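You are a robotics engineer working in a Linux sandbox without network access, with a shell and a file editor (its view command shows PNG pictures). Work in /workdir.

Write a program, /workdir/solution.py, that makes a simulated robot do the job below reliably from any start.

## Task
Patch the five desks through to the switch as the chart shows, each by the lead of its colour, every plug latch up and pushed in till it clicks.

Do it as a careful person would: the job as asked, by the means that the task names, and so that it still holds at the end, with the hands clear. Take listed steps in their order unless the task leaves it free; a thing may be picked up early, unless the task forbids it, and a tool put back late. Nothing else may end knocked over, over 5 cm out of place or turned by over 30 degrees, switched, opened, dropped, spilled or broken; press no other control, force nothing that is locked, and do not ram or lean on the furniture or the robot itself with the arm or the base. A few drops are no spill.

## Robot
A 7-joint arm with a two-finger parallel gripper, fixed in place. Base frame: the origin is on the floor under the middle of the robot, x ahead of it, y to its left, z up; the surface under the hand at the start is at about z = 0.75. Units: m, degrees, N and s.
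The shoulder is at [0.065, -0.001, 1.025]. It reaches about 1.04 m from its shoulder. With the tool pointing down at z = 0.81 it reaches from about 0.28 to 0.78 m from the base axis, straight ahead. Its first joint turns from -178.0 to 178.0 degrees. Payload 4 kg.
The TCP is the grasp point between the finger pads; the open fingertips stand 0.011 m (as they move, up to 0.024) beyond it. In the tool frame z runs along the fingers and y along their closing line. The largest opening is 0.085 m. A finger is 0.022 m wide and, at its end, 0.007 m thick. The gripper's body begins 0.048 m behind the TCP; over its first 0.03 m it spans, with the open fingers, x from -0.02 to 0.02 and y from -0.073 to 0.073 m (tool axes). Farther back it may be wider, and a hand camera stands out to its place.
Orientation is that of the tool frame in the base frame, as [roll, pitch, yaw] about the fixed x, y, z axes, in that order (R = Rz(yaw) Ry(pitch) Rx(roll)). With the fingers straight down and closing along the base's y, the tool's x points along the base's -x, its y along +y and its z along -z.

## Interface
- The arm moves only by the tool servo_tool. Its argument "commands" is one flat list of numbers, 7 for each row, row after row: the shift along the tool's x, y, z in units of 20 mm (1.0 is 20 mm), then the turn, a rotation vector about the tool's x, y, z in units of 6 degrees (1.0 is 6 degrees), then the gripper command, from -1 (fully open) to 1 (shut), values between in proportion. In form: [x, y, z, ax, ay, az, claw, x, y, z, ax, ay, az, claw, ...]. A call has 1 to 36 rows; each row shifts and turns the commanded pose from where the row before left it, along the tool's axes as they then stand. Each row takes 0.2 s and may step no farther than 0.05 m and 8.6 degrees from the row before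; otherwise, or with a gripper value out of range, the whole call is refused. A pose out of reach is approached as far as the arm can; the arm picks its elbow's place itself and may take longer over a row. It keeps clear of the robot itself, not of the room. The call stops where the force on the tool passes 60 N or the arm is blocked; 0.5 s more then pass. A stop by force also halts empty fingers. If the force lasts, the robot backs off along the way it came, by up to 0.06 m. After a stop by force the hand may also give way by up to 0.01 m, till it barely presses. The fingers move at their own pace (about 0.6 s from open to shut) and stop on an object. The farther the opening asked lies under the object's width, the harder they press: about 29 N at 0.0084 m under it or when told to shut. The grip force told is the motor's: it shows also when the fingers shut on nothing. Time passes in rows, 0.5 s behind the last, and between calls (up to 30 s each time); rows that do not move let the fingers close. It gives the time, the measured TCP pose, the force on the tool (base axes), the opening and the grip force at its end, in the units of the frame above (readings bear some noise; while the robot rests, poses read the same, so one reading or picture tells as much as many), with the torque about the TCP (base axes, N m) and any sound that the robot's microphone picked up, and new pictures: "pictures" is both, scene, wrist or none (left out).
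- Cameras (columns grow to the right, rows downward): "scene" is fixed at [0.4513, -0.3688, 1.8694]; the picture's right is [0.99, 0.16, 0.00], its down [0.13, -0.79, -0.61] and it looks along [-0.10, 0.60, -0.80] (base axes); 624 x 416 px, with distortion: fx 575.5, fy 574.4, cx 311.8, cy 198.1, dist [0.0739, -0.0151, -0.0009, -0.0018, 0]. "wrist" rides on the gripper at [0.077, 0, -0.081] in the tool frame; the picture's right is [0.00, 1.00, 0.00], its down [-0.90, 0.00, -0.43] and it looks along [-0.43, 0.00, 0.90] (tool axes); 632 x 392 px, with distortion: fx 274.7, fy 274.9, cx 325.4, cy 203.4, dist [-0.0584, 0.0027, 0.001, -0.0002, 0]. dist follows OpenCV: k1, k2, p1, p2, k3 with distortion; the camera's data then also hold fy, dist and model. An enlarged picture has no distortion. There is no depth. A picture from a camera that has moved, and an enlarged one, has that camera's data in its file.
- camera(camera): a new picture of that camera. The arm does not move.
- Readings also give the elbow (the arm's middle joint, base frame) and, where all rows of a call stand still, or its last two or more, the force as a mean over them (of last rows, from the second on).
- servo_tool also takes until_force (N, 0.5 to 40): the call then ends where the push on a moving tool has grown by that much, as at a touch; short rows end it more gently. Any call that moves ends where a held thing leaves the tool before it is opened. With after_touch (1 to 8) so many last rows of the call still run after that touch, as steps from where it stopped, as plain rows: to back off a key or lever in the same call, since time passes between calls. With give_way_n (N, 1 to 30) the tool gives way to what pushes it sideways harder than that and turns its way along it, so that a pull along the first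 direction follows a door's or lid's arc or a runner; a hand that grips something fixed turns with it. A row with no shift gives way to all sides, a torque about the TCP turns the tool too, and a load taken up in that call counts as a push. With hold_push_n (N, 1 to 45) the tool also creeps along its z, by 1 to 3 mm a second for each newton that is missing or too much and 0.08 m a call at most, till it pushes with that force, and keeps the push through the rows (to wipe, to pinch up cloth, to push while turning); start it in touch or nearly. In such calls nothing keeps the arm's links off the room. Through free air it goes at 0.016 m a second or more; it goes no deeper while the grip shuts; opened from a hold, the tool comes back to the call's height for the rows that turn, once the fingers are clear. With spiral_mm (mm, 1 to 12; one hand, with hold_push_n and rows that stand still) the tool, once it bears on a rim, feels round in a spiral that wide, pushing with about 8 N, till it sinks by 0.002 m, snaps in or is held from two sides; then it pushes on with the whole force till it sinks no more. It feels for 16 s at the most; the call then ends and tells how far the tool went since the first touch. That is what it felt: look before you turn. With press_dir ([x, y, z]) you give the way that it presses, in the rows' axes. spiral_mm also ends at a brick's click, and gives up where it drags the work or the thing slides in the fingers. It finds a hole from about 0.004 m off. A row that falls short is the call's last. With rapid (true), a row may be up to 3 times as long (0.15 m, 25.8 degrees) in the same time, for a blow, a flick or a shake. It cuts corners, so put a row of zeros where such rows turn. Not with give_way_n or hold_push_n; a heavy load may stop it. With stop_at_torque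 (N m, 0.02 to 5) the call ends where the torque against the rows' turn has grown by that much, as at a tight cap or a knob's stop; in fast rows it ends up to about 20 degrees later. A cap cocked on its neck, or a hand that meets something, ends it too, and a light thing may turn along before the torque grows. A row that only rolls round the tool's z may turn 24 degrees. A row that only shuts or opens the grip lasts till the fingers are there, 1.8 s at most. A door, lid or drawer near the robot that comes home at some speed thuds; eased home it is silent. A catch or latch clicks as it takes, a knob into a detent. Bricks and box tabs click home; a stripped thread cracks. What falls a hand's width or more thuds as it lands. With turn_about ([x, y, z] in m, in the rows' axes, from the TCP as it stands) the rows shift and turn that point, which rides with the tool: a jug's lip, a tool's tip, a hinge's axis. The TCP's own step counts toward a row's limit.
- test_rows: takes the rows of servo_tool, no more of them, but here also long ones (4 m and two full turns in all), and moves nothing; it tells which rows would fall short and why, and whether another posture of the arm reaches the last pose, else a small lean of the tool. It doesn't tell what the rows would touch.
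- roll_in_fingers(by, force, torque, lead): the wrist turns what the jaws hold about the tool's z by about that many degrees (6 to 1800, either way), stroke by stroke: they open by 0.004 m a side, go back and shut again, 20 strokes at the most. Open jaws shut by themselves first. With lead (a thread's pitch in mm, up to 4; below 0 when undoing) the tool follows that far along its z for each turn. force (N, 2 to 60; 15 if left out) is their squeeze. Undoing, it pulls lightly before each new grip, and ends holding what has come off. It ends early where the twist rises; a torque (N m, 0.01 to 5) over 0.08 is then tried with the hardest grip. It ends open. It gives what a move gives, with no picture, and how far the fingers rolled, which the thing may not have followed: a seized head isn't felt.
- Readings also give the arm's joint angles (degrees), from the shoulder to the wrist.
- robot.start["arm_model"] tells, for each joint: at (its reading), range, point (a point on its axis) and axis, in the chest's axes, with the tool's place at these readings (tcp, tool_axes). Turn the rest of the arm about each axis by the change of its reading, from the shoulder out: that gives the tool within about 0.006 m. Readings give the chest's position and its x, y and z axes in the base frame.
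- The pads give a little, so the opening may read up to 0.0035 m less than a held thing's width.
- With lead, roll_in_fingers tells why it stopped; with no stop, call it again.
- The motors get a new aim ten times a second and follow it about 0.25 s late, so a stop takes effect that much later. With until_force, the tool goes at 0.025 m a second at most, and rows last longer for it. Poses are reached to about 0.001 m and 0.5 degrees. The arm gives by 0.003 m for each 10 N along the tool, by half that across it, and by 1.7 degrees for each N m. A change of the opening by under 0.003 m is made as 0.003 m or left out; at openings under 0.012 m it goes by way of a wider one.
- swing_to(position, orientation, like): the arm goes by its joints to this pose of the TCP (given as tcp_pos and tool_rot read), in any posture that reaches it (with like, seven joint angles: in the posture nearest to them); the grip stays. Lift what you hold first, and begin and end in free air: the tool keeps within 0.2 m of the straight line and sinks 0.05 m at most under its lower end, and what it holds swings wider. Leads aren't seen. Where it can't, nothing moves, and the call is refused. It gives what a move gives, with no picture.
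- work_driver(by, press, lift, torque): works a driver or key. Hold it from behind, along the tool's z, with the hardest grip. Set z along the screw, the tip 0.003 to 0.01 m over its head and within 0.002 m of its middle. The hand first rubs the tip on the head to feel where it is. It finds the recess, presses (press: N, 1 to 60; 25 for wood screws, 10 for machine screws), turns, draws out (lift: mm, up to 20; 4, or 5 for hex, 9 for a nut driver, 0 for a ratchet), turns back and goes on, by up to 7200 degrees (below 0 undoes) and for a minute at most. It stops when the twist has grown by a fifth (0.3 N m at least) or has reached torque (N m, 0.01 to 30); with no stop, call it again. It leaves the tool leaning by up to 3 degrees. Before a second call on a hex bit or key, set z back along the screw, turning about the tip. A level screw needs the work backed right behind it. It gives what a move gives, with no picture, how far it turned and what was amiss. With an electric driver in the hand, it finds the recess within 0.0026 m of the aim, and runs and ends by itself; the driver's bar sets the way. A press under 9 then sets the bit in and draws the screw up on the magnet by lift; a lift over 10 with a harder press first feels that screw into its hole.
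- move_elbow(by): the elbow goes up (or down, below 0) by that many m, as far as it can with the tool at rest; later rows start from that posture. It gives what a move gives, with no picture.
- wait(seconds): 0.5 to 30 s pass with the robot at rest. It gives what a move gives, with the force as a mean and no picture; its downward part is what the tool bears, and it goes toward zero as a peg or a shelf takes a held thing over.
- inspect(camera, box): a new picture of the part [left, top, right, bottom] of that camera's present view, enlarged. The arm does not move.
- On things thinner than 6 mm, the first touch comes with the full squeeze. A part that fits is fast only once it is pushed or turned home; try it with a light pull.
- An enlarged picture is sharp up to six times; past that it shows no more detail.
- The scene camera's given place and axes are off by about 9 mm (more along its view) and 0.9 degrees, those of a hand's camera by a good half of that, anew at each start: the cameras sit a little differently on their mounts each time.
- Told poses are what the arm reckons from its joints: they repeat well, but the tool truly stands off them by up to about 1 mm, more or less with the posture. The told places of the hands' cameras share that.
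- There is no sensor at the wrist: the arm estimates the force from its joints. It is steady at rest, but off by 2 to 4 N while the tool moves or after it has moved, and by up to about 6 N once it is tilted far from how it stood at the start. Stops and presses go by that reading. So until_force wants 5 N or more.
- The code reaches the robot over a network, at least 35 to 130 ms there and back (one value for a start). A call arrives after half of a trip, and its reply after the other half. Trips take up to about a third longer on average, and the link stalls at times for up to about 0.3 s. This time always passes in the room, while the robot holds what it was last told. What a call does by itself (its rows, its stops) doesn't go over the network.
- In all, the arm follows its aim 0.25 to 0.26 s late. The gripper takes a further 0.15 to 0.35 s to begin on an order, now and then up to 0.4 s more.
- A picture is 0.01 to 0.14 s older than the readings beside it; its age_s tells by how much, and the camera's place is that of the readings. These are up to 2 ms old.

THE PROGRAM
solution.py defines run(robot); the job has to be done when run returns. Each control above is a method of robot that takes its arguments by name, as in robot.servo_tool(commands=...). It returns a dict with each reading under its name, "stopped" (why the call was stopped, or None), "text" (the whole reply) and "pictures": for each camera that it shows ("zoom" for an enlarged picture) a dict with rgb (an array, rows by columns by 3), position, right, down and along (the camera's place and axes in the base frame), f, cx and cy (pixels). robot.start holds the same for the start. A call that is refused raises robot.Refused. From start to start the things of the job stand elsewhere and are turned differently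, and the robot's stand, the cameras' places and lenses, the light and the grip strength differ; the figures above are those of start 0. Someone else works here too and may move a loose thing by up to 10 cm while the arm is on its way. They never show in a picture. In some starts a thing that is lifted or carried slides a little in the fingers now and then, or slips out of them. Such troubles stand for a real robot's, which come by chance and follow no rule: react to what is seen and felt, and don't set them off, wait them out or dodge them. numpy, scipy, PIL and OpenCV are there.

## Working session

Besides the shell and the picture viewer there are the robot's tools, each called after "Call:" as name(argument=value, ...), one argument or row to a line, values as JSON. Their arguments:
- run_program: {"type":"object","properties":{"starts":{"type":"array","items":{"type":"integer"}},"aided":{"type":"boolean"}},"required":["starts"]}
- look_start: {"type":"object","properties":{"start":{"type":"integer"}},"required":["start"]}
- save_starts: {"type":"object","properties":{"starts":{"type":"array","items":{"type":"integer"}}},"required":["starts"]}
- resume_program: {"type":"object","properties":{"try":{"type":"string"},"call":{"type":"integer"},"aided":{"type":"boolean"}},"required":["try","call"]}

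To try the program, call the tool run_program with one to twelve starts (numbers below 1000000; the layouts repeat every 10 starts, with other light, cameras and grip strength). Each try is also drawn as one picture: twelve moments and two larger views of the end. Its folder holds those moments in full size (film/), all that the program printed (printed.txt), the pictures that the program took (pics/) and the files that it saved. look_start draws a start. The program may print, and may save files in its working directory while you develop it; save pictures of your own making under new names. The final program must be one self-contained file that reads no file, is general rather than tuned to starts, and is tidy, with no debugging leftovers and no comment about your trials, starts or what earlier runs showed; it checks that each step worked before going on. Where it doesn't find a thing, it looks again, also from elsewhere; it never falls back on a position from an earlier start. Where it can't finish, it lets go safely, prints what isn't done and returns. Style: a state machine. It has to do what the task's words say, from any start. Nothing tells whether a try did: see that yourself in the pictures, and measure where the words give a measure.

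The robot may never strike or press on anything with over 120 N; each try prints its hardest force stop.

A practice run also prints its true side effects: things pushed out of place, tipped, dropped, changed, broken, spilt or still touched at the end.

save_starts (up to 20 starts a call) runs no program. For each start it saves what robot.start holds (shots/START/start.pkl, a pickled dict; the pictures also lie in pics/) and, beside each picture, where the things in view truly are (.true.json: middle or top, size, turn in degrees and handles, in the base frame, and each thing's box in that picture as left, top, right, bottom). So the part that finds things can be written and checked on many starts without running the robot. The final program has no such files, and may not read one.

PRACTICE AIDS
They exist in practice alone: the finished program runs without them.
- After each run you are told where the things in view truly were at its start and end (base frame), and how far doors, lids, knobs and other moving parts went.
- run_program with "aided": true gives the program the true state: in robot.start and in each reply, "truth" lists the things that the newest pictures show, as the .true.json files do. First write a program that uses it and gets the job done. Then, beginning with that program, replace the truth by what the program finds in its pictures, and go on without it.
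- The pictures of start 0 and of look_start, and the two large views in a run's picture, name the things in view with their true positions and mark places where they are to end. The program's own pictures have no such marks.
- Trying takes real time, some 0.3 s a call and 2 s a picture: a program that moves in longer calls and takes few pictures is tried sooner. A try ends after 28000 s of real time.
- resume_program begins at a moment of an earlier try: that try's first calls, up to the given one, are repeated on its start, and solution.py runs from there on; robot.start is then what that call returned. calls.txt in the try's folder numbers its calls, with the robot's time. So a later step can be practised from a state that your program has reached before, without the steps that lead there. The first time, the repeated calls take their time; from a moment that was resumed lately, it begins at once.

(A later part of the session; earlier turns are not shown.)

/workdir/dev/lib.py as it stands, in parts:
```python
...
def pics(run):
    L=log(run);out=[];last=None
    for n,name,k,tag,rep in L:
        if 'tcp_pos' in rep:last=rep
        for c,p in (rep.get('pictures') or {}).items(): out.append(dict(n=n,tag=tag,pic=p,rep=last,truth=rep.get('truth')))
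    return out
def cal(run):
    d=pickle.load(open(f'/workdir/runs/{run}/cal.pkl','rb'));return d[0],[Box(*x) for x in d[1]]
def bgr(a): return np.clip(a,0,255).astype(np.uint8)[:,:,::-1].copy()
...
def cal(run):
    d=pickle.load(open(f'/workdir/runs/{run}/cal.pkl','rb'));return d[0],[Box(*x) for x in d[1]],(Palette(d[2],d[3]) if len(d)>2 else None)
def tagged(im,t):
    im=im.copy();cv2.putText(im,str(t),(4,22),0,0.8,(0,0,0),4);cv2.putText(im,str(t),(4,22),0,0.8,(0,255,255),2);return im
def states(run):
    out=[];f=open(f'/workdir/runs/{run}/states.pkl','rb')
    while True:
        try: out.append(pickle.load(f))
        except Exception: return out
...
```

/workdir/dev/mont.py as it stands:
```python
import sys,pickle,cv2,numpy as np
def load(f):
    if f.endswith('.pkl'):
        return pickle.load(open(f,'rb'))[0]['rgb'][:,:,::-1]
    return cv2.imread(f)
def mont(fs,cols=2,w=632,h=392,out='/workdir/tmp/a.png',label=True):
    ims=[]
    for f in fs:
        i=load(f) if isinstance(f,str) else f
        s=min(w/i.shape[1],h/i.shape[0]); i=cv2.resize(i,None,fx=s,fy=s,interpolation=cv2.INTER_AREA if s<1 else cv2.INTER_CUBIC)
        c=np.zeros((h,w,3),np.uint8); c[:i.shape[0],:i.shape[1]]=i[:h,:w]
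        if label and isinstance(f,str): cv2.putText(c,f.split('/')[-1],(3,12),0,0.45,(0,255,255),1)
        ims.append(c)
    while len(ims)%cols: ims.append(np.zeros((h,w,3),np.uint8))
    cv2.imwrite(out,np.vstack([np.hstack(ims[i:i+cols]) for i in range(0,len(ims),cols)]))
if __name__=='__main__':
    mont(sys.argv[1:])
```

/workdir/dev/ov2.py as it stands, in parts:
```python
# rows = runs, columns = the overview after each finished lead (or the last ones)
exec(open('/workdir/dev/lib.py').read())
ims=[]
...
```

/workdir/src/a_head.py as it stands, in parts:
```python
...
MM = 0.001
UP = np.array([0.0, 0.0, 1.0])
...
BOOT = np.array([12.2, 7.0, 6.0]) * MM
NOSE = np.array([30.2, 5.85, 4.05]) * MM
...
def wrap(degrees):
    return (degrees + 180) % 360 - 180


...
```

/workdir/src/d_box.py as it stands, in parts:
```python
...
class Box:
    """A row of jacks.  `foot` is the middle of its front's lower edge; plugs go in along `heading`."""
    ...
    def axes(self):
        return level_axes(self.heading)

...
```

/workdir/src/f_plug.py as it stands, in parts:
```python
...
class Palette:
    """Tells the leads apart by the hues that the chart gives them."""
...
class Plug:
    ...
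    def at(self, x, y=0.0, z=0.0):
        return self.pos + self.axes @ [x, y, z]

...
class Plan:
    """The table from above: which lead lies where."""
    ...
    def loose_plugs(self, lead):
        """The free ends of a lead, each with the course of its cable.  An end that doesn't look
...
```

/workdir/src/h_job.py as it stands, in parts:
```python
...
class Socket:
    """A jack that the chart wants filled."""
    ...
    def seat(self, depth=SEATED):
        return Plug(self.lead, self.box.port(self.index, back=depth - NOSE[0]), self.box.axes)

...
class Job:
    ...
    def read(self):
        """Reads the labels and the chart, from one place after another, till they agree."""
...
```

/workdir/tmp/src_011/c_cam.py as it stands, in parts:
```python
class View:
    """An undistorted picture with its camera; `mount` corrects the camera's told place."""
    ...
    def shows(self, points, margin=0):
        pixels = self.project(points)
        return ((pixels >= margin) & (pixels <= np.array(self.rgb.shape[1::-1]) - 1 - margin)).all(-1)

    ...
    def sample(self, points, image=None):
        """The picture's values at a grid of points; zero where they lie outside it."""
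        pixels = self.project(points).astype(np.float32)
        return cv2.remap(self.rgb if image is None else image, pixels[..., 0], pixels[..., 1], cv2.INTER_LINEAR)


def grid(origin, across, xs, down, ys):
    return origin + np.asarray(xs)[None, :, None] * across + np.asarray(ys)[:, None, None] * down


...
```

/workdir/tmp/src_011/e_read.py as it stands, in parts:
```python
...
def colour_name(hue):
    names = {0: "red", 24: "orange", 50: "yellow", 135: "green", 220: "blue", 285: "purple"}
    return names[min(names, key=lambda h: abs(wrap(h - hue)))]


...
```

View /workdir/tmp/a.png

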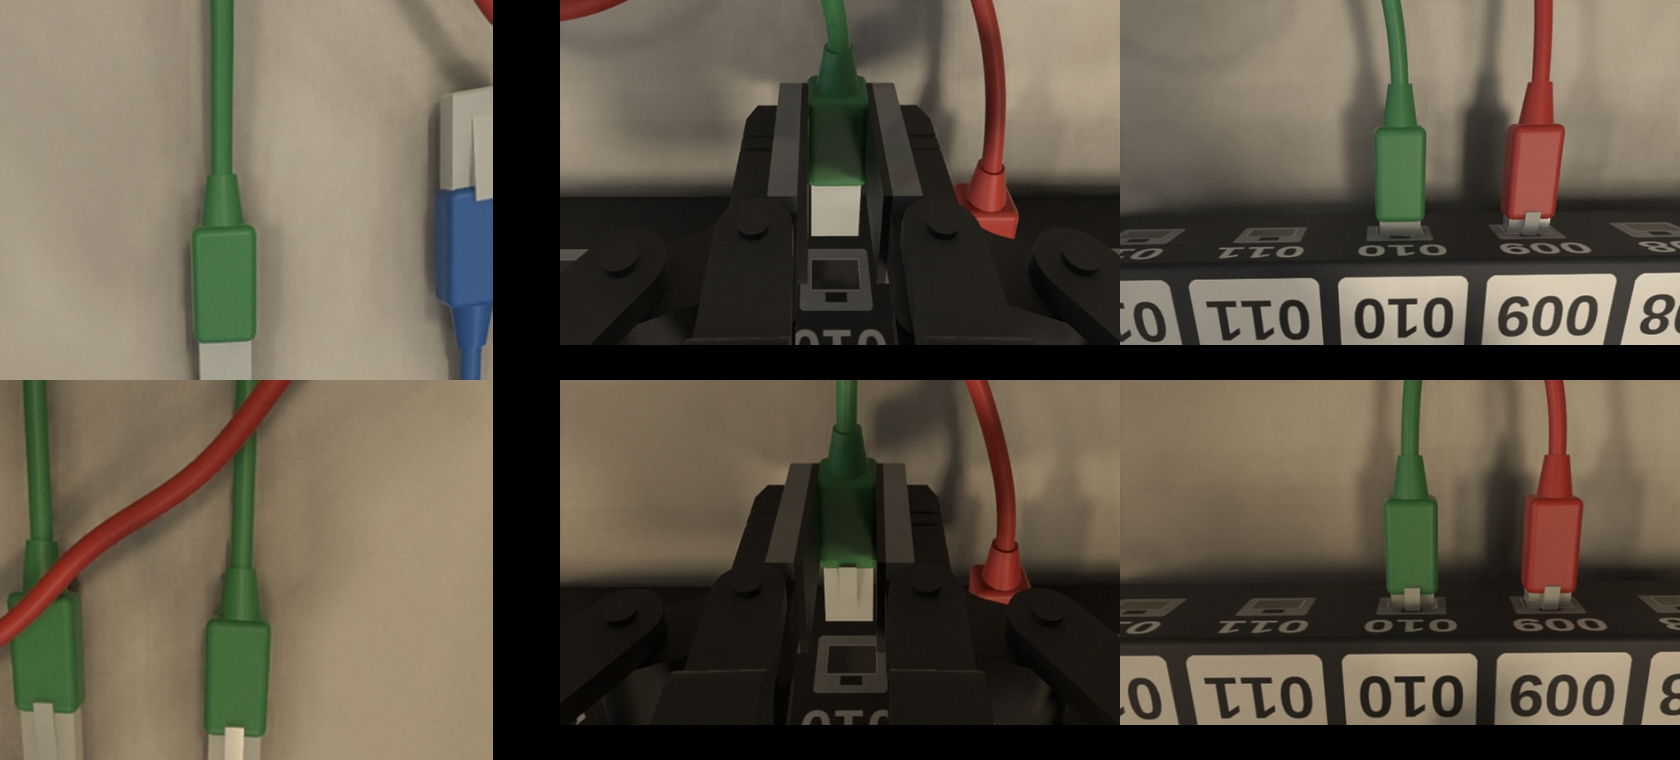

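```bash
cd /workdir && cat > dev/mk.py <<'E'
# caches the overviews of runs (views, seated, truth) in tmp/ov/
exec(open('/workdir/dev/lib.py').read())
import os
os.makedirs('/workdir/tmp/ov',exist_ok=True)
for run in sys.argv[1:]:
    P=pics(run);m,B,pal=cal(run);S=states(run)
    for i,p in enumerate(P):
        if p['tag']=='CHOOSE' and p['pic']['f']<300:
            st=[s for s in S if s[0]<p['n']][-1]
            j=i
            while P[j-1]['tag']=='CHOOSE' and P[j-1]['pic']['f']>=300 and P[j-1]['n']>st[0]: j-=1
            pickle.dump(dict(pics=[q['pic'] for q in P[j:i+1]],m=m,B=[(b.foot,b.heading) for b in B],pal=(pal.white,pal.hues),socks=st[3],truth=p['truth']),open(f'/workdir/tmp/ov/{run}_{p["n"]:03d}.pkl','wb'))
E
cat >> dev/lib.py <<'E'
def load_ov(name):
    d=pickle.load(open(f'/workdir/tmp/ov/{name}.pkl','rb'));B=[Box(*b) for b in d['B']];pal=Palette(*d['pal'])
    socks=[Socket(l,B[b],k,'',f) for l,b,k,f,_ in d['socks']];vs=[View(p,d['m']) for p in d['pics']];mid=(B[0].foot+B[1].foot)/2
    pl=Plan(vs,pal,B,[s.seat() for s in socks if s.filled],mid-B[0].axes[:,0]*0.15,B[0].axes,(0.24,0.5),MM)
    T={k:[t for t in d['truth'] or [] if t['name']==colour_name(pal.hues[k])+' plug' and t['centre'][2]<0.777] for k in range(5)}
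    return pl,socks,T,vs
def top(vs,B,half=0.45):
    mid=(B[0].foot+B[1].foot)/2;A=B[0].axes
    g=grid(mid+UP*0.007,-A[:,1],np.arange(-half,half,0.001),-A[:,0],np.arange(-0.04,0.36,0.001));im=np.zeros(g.shape,np.float32)
    for v in vs[::-1]:
        ok=v.shows(g);im[ok]=v.sample(g)[ok]
    return bgr(im*1.2),lambda p:np.stack([half*1e3-(np.asarray(p)-mid)@A[:,1]*1e3,40-(np.asarray(p)-mid)@A[:,0]*1e3],-1)
def mark(im,px,p,col=(255,0,255)):
    cv2.polylines(im,[px([p.at(x,y) for x,y in((-BOOT[0],-BOOT[1]),(BOOT[0],-BOOT[1]),(NOSE[0],0),(BOOT[0],BOOT[1]),(-BOOT[0],BOOT[1]))]).round().astype(np.int32)],True,col)
    if p.cable is not None and len(p.cable): cv2.polylines(im,[px(p.cable).round().astype(np.int32)],False,(255,255,255))
E
cat > dev/ev.py <<'E'
exec(open('/workdir/dev/lib.py').read())
import os
from multiprocessing import Pool
def one(name):
    pl,socks,T,vs=load_ov(name);bad=[];n=0;ims=[]
    for k in {s.lead for s in socks if not s.filled}:
        L=pl.loose_plugs(k);errs=[]
        for p in L:
            n+=1
            if not T[k]: continue
            t=min(T[k],key=lambda t:np.linalg.norm(t['centre']-p.pos));d=np.linalg.norm((t['centre']-p.at(0.0039))[:2])
            y=min(abs(wrap(t['yaw']+90-p.heading)),abs(wrap(t['yaw']-90-p.heading)) if 'start11' in name else 999)
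            if d>(0.01 if p.score else 0.025) or y>(20 if p.score else 45): errs.append(f'{k}:s{p.score:.2f} d{d*1e3:.0f} y{y:.0f}')
        if len(L)<len(T[k]): errs.append(f'{k}:missing')
        if errs:
            im,px=top(vs,pl.boxes)
            for p in L: mark(im,px,p)
            ims.append(tagged(im,name[2:].replace('start','')+' '+str(k)));bad+=errs
    return name,n,bad,ims
names=sorted(os.path.basename(f)[:-4] for pat in sys.argv[2:] for f in glob.glob(f'/workdir/tmp/ov/{pat}.pkl'))
R=Pool(2).map(one,names);ims=[i for r in R for i in r[3]]
for r in R:
    if r[2]: print(r[0],r[2])
print(len(R),sum(r[1] for r in R),sum(len(r[2]) for r in R))
a=int(sys.argv[1]);pickle.dump(ims,open('/workdir/tmp/ev.pkl','wb'))
if ims: mont(ims[a:a+12],3,640,285)
E
python3 dev/mk.py $(cd runs; ls -d 012_start[012] 013_*); time OMP_NUM_THREADS=1 python3 dev/ev.py 0 '*'
```

```text
012_start0_177 ['4:s0.62 d234 y162']
012_start0_208 ['4:s0.00 d192 y166', '4:s0.00 d235 y158']
012_start0_238 ['4:s0.59 d202 y177']
012_start0_245 ['4:s0.60 d205 y177']
012_start0_261 ['4:s0.62 d212 y146']
012_start0_397 ['4:s0.97 d12 y1']
012_start1_168 ['4:s0.00 d19 y108']
012_start1_199 ['4:s0.00 d14 y86']
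012_start1_231 ['4:s0.00 d13 y73']
012_start1_262 ['4:s0.00 d11 y79']
012_start1_289 ['4:s0.00 d12 y85']
012_start1_321 ['4:s0.00 d16 y73']
012_start1_397 ['4:s0.00 d75 y11']
012_start1_427 ['4:s0.00 d42 y26']
012_start1_444 ['4:s0.00 d39 y31']
012_start1_462 ['4:s0.00 d39 y34']
012_start1_480 ['4:s0.00 d45 y35']
012_start1_497 ['4:s0.00 d38 y30']
012_start1_514 ['4:s0.00 d40 y30']
012_start1_531 ['4:s0.00 d28 y16']
012_start1_546 ['4:s0.00 d41 y25']
012_start1_563 ['4:s0.00 d39 y22']
012_start1_580 ['4:s0.00 d25 y22']
012_start2_200 ['4:s0.00 d14 y99']
012_start2_210 ['1:s0.65 d16 y3', '4:s0.00 d13 y99']
012_start2_297 ['4:missing']
012_start2_334 ['4:missing']
012_start2_361 ['4:missing']
012_start2_368 ['0:s0.65 d18 y4', '4:missing']
012_start2_375 ['0:s0.65 d18 y4', '4:missing']
012_start2_400 ['0:s0.60 d15 y6', '4:missing']
012_start2_407 ['0:s0.58 d15 y6', '4:missing']
012_start2_414 ['0:s0.60 d15 y6', '4:missing']
012_start2_421 ['0:s0.58 d17 y6', '4:missing']
012_start2_428 ['4:missing']
012_start2_435 ['0:s0.59 d15 y6', '4:missing']
012_start2_442 ['0:s0.58 d15 y6', '4:missing']
012_start2_449 ['0:s0.59 d17 y6', '4:missing']
012_start2_456 ['4:missing']
012_start2_463 ['0:s0.59 d17 y1', '4:missing']
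012_start2_470 ['0:s0.60 d15 y6', '4:missing']
012_start2_477 ['0:s0.60 d15 y6', '4:missing']
012_start2_484 ['4:missing']
012_start2_491 ['0:s0.59 d15 y6', '4:missing']
013_start11_093 ['3:s0.00 d52 y32']
013_start11_127 ['3:s0.00 d51 y36']
013_start11_163 ['3:s0.00 d32 y25']
013_start11_196 ['3:s0.00 d23 y84']
013_start11_211 ['3:s0.00 d24 y78']
013_start11_225 ['3:s0.00 d22 y75']
013_start11_239 ['3:s0.00 d24 y79']
013_start11_243 ['3:s0.00 d26 y83']
013_start1_192 ['1:s0.00 d205 y172']
013_start21_088 ['4:s0.00 d10 y78']
013_start21_113 ['4:s0.00 d13 y71']
013_start21_181 ['4:s0.00 d9 y73']
013_start21_206 ['4:s0.00 d11 y67']
013_start29_113 ['1:s0.00 d272 y153']
013_start29_138 ['1:s0.00 d214 y166', '1:s0.00 d271 y149']
013_start29_174 ['1:s0.00 d269 y156', '4:s0.00 d20 y116']
013_start29_200 ['1:s0.00 d271 y152']
013_start29_249 ['1:missing', '4:s0.00 d19 y108']
013_start36_258 ['1:s0.00 d18 y108']
013_start39_076 ['2:s0.00 d277 y155', '2:s0.00 d266 y145']
013_start39_124 ['2:s0.00 d35 y69']
013_start39_136 ['2:s0.00 d35 y77']
013_start39_153 ['2:s0.00 d35 y66']
013_start39_180 ['2:s0.00 d35 y66']
013_start39_209 ['2:s0.00 d35 y73', '4:s0.00 d13 y84']
013_start6_025 ['1:s0.00 d188 y5', '1:s0.00 d278 y171', '3:s0.00 d271 y158', '4:s0.00 d266 y173']
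013_start6_038 ['0:s0.00 d35 y168', '0:s0.00 d135 y0', '2:missing', '3:missing', '4:s0.85 d10 y3', '4:s0.00 d140 y177']
013_start6_050 ['0:s0.00 d275 y175', '1:s0.00 d99 y5', '2:s0.00 d118 y163', '2:s0.00 d117 y158', '3:missing', '4:missing']
013_start6_062 ['0:s0.00 d244 y175', '2:s0.00 d75 y176', '2:s0.00 d74 y179']
013_start6_075 ['2:s0.00 d207 y154', '2:s0.00 d189 y167']
013_start9_042 ['1:s0.59 d263 y173', '2:s0.00 d11 y73']
013_start9_059 ['1:s0.60 d267 y163']
013_start9_088 ['1:s0.58 d263 y173', '2:s0.00 d20 y177']
013_start9_104 ['1:s0.61 d271 y158', '2:s0.00 d128 y143']
013_start9_118 ['1:s0.60 d263 y173', '2:s0.62 d187 y20']
013_start9_125 ['1:s0.60 d268 y168', '2:s0.00 d132 y123']
013_start9_139 ['1:s0.60 d271 y158']
013_start9_202 ['1:s0.59 d265 y173']
187 1144 123
real	2m17.302s
user	4m15.131s
sys	0m5.091s
```

View /workdir/tmp/a.png

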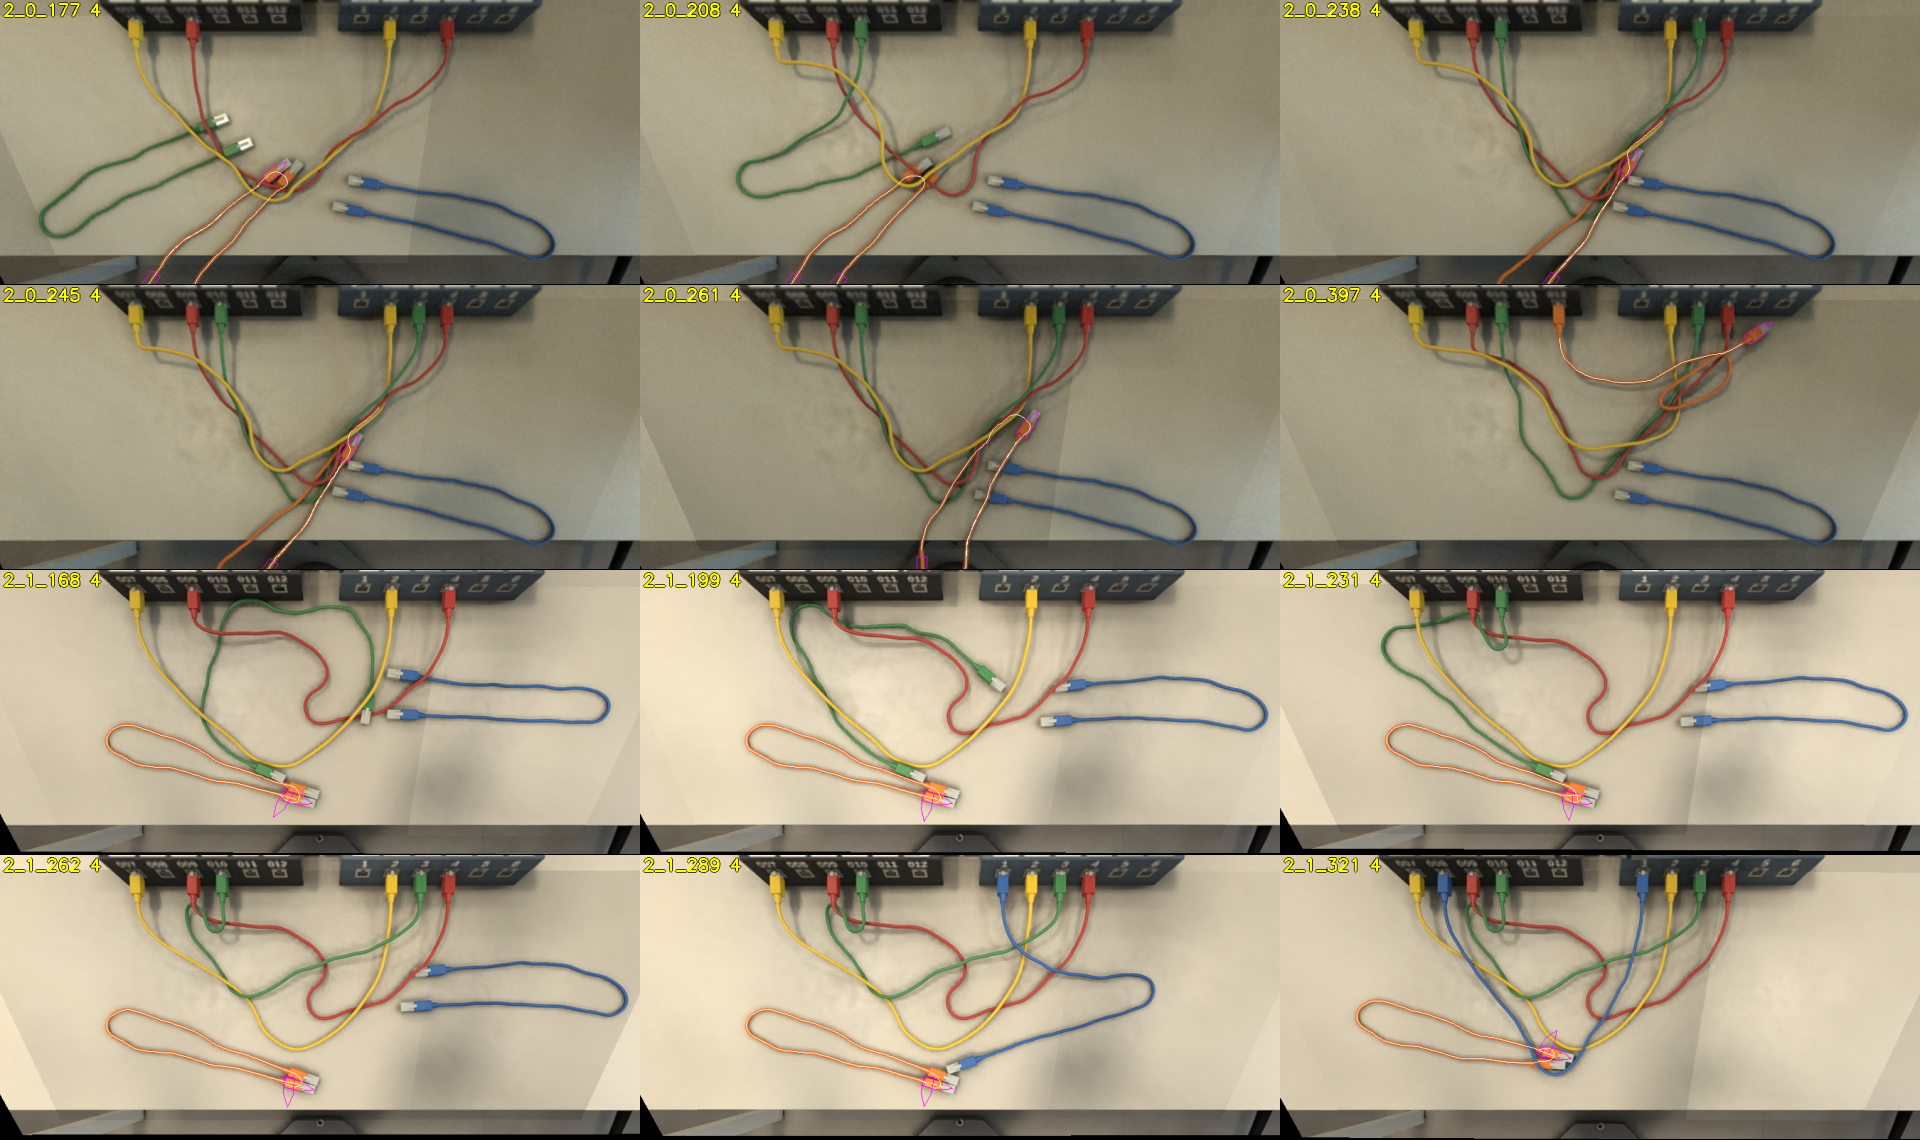

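```bash
cd /workdir && python3 - <<'E'
exec(open('/workdir/dev/lib.py').read())
ims=pickle.load(open('/workdir/tmp/ev.pkl','rb'));print(len(ims))
sel=[ims[i] for i in (57,63,69,70,74,75,79,80,85,90,93,95)if i<len(ims)]
mont(sel,3,640,285)
E
```

```text
114
```

View /workdir/tmp/a.png

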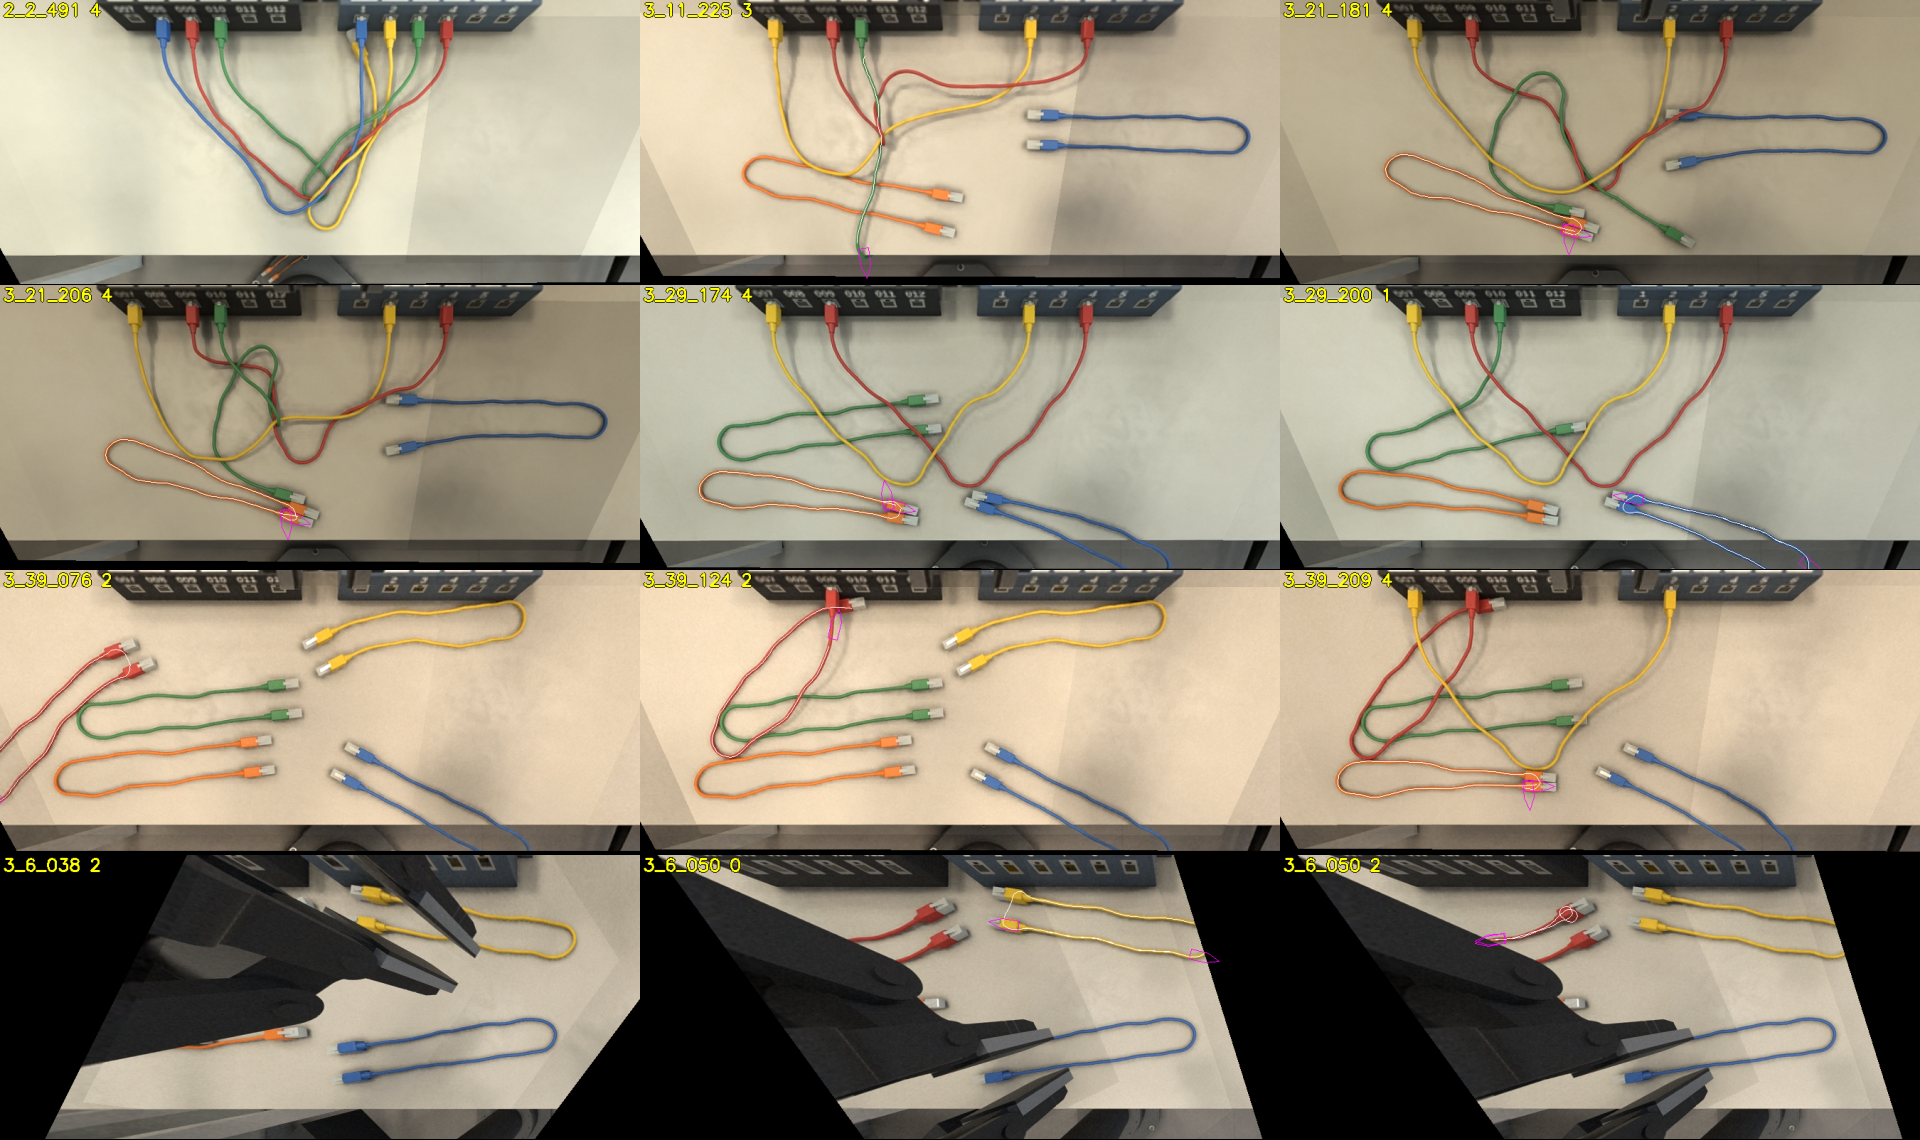

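```bash
cd /workdir && ls && cat build.sh && wc -l src/*.py dev/*.py && cat src/a_head.py src/b_arm.py
```

```text
build.sh
dev
pics
runs
shots
solution.py
src
start0
tmp
#!/bin/bash
# usage: build.sh [extra dev files]
cd /workdir
python3 - "$@" <<'P'
import sys,glob
parts=[open(f).read().strip('\n') for f in sorted(glob.glob('src/*.py'))+sys.argv[1:]]
open('solution.py','w').write('\n\n\n'.join(parts)+'\n')
compile(open('solution.py').read(),'solution.py','exec')
P
    70 src/a_head.py
   125 src/b_arm.py
    74 src/c_cam.py
   149 src/d_box.py
   124 src/e_read.py
   292 src/f_plug.py
   132 src/g_grasp.py
   443 src/h_job.py
     3 dev/al.py
    34 dev/al2.py
    19 dev/ba0.py
    36 dev/ba1.py
    89 dev/base.py
    33 dev/brief.py
    19 dev/c9.py
    10 dev/c9b.py
    23 dev/c9c.py
     5 dev/calls.py
    17 dev/col.py
    23 dev/e1.py
    18 dev/e2.py
    35 dev/e3.py
    20 dev/e4.py
    34 dev/e5.py
    27 dev/e6.py
    23 dev/e7.py
    27 dev/e8.py
    10 dev/en.py
    26 dev/ev.py
    16 dev/fit1.py
    18 dev/hook.py
    13 dev/lay.py
    70 dev/lib.py
    25 dev/m1.py
    12 dev/mk.py
    17 dev/mont.py
    12 dev/ov.py
    13 dev/ov2.py
    54 dev/q.py
    24 dev/tr.py
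    30 dev/trace.py
    33 dev/x1.py
  2277 total
"""Patch five desks through to a switch as the patch chart shows.

The wrist camera finds the two boxes, calibrates its own mount on their jacks and labels, and
reads the chart.  Then, plug by plug: look, grip from above, carry, measure plug and jack in one
picture, push till the latch clicks, let go.  `Job` is the state machine.
"""
import math
from collections import Counter
from dataclasses import dataclass, field
from enum import Enum, auto
from itertools import product

import cv2
import numpy as np
from scipy import ndimage
from scipy.optimize import least_squares
from scipy.spatial.transform import Rotation

MM = 0.001
UP = np.array([0.0, 0.0, 1.0])
TABLE_Z = 0.75
LEADS = 5

# The boxes.  Heights are above the table.
PORTS, PITCH = 6, 38 * MM
BOX_WIDTH, BOX_DEPTH, BOX_HEIGHT = 249 * MM, 105 * MM, 60 * MM
JACK_HEIGHT, FRAME_HEIGHT = 30 * MM, 30.9 * MM
FRAME_SIZE, LABEL_SIZE, LABEL_BACK = (19.2 * MM, 18.9 * MM), (33.4 * MM, 22.5 * MM), 15.1 * MM

# A plug, from the middle of its coloured boot: x toward the nose, z toward the latch.
BOOT = np.array([12.2, 7.0, 6.0]) * MM
NOSE = np.array([30.2, 5.85, 4.05]) * MM
TAIL = -22.4 * MM
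SEATED = 13.5 * MM
CABLE_LENGTH, CABLE_WIDTH = 0.555, 4.6 * MM

# The hand.
FULL_GAP = 85 * MM
TIP = 24.5 * MM
# Its outline beside the jaws: height over the fingertips, and how far it stands out from a pad.
HAND = np.array([[0, 7.5], [6, 10], [12, 13], [39, 14], [46, 29], [60, 37], [80, 48]]) * MM
SHOULDER = np.array([0.065, 0.0, 1.025])


def unit(v):
    return np.asarray(v, float) / np.linalg.norm(v)


def wrap(degrees):
    return (degrees + 180) % 360 - 180


def bearing(v):
    return math.degrees(math.atan2(v[1], v[0]))


def level_axes(heading):
    """Columns: ahead, left and up, for a heading in degrees."""
    return Rotation.from_euler("z", heading, degrees=True).as_matrix()


def tool_axes(heading, lean=0.0):
    """Fingers down, or leaning ahead; they close across the heading and the camera is behind."""
    return Rotation.from_euler("yz", [180 - lean, heading], degrees=True).as_matrix()


def rectangle(middle, a, b):
    return np.array([middle - a - b, middle + a - b, middle + a + b, middle - a + b])


class Arm:
    """Absolute moves on top of the robot's relative rows."""

    def __init__(self, robot):
        self.robot = robot
        self.claw = -1.0
        self.heard = ""
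        self.note(robot.start)
        self.aim_here()

    def note(self, reply):
        self.pos = np.array(reply["tcp_pos"], float)
        self.axes = Rotation.from_euler("xyz", reply["tool_rot"], degrees=True).as_matrix()
        self.force = np.array(reply["contact_force"], float)
        self.gap = reply["finger_gap"]
        self.joints = reply["joint angles"]
        self.stopped = reply["stopped"]
        self.heard += str(reply.get("heard") or "")

    def aim_here(self):
        self.aim, self.aim_axes = self.pos.copy(), self.axes.copy()

    @property
    def heading(self):
        return bearing(self.aim_axes[:, 1]) - 90

    @property
    def lean(self):
        z = self.aim_axes[:, 2]
        return math.degrees(math.atan2(z @ level_axes(self.heading)[:, 0], -z[2]))

    def follow(self, poses, rest=1, **options):
        """Runs through the poses, one row each.  True if nothing stopped the move."""
        while poses:
            batch, poses = poses[:34], poses[34:]
            rows, pos, axes = [], self.aim, self.aim_axes
            for to, to_axes in batch:
                turn = Rotation.from_matrix(axes.T @ to_axes).as_rotvec(degrees=True)
                rows += [*(axes.T @ (to - pos) / 0.02), *(turn / 6), self.claw]
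                pos, axes = to, to_axes
            if not poses:
                rows += [0, 0, 0, 0, 0, 0, self.claw] * rest
            self.note(self.robot.servo_tool(commands=[float(r) for r in rows], **options))
            if self.stopped and "row's line" in self.stopped:
                way = unit(pos - self.aim)
                self.aim = self.aim + way * ((self.pos - self.aim) @ way)
                return False
            if self.stopped:
                self.aim_here()
                return False
            self.aim, self.aim_axes = pos.copy(), axes.copy()
        if np.linalg.norm(self.force) < 6:
            # The commanded pose isn't reported; unloaded readings scatter round it.
            slip = Rotation.from_matrix(self.aim_axes.T @ self.axes).as_rotvec()
            self.aim = self.aim + 0.3 * (self.pos - self.aim)
            self.aim_axes = self.aim_axes @ Rotation.from_rotvec(0.3 * slip).as_matrix()
        return True

    def line(self, to, axes=None, step=0.03, **options):
        """A straight move, with at most a small turn."""
        axes = self.aim_axes if axes is None else axes
        turn = Rotation.from_matrix(self.aim_axes.T @ axes).as_rotvec()
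        n = max(1, math.ceil(np.linalg.norm(to - self.aim) / step),
                math.ceil(math.degrees(np.linalg.norm(turn)) / 5))
        return self.follow([(self.aim + (to - self.aim) * s,
                             self.aim_axes @ Rotation.from_rotvec(turn * s).as_matrix())
                            for s in np.arange(1, n + 1) / n], **options)

    def travel(self, to, heading, lean=0.0, step=0.04, spin=7.5, **options):
        """A move with any turn.  The hand never turns through the heading that faces the robot."""
        before, after = bearing(self.aim - SHOULDER), bearing(to - SHOULDER)
        turn = wrap(heading - after) - wrap(self.heading - before) + wrap(after - before)
        tilt = lean - self.lean
        roll = Rotation.from_matrix(tool_axes(self.heading, self.lean).T @ self.aim_axes)
        angle = math.hypot(turn, tilt) + math.degrees(roll.magnitude())
        n = max(1, math.ceil(np.linalg.norm(to - self.aim) / step), math.ceil(angle / spin))
        return self.follow([(self.aim + (to - self.aim) * s,
                             tool_axes(self.heading + turn * s, self.lean + tilt * s)
                             @ Rotation.from_rotvec(roll.as_rotvec() * (1 - s)).as_matrix())
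                            for s in np.arange(1, n + 1) / n], rest=2, **options)

    def rise_to(self, z, step=0.03):
        return self.aim[2] >= z or self.line(np.append(self.aim[:2], z), step=step, rest=0)

    def touch(self, way, force=6.0):
        """Moves along `way` till it meets something.  True if it did."""
        return not self.line(self.aim + way, step=4 * MM, rest=0, until_force=force)

    def open_to(self, gap):
        claw = 1 - 2 * gap / FULL_GAP
        if claw != self.claw:
            self.claw = claw
            self.follow([(self.aim, self.aim_axes)], rest=0)

    def press(self, way, force, rows, **options):
        """Pushes along `way` (base axes) with a steady force."""
        self.follow([(self.aim, self.aim_axes)] * rows, rest=0, hold_push_n=force,
                    press_dir=[float(v) for v in self.aim_axes.T @ way], **options)
        self.aim_here()

    def flip_wrist(self):
        """Takes the posture in which the last joint is mid-range when the camera is behind the fingers."""
        azimuth = bearing(self.pos - SHOULDER)
        first = 1 if self.joints[2] > 0 else -1
        for reach, height, lean in ((0.42, 1.12, 0), (0.5, 1.15, 20), (0.35, 1.2, 10), (0.58, 1.25, 50)):
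            for side in (first, -first):
                pos = SHOULDER * [1, 1, 0] + level_axes(azimuth) @ [reach, 0, height]
                rot = Rotation.from_matrix(tool_axes(azimuth, lean)).as_euler("xyz", degrees=True)
                like = [azimuth + side * 20, 25, side * 30, 85, side * 160, -75, 0]
                try:
                    self.note(self.robot.swing_to(position=pos.tolist(), orientation=rot.tolist(), like=like))
                except self.robot.Refused:
                    continue
                self.aim_here()
                if self.joints[5] < 0:
                    return True
        return False

    def raise_elbow(self):
        try:
            self.note(self.robot.move_elbow(by=0.3))
        except self.robot.Refused:
            pass
```

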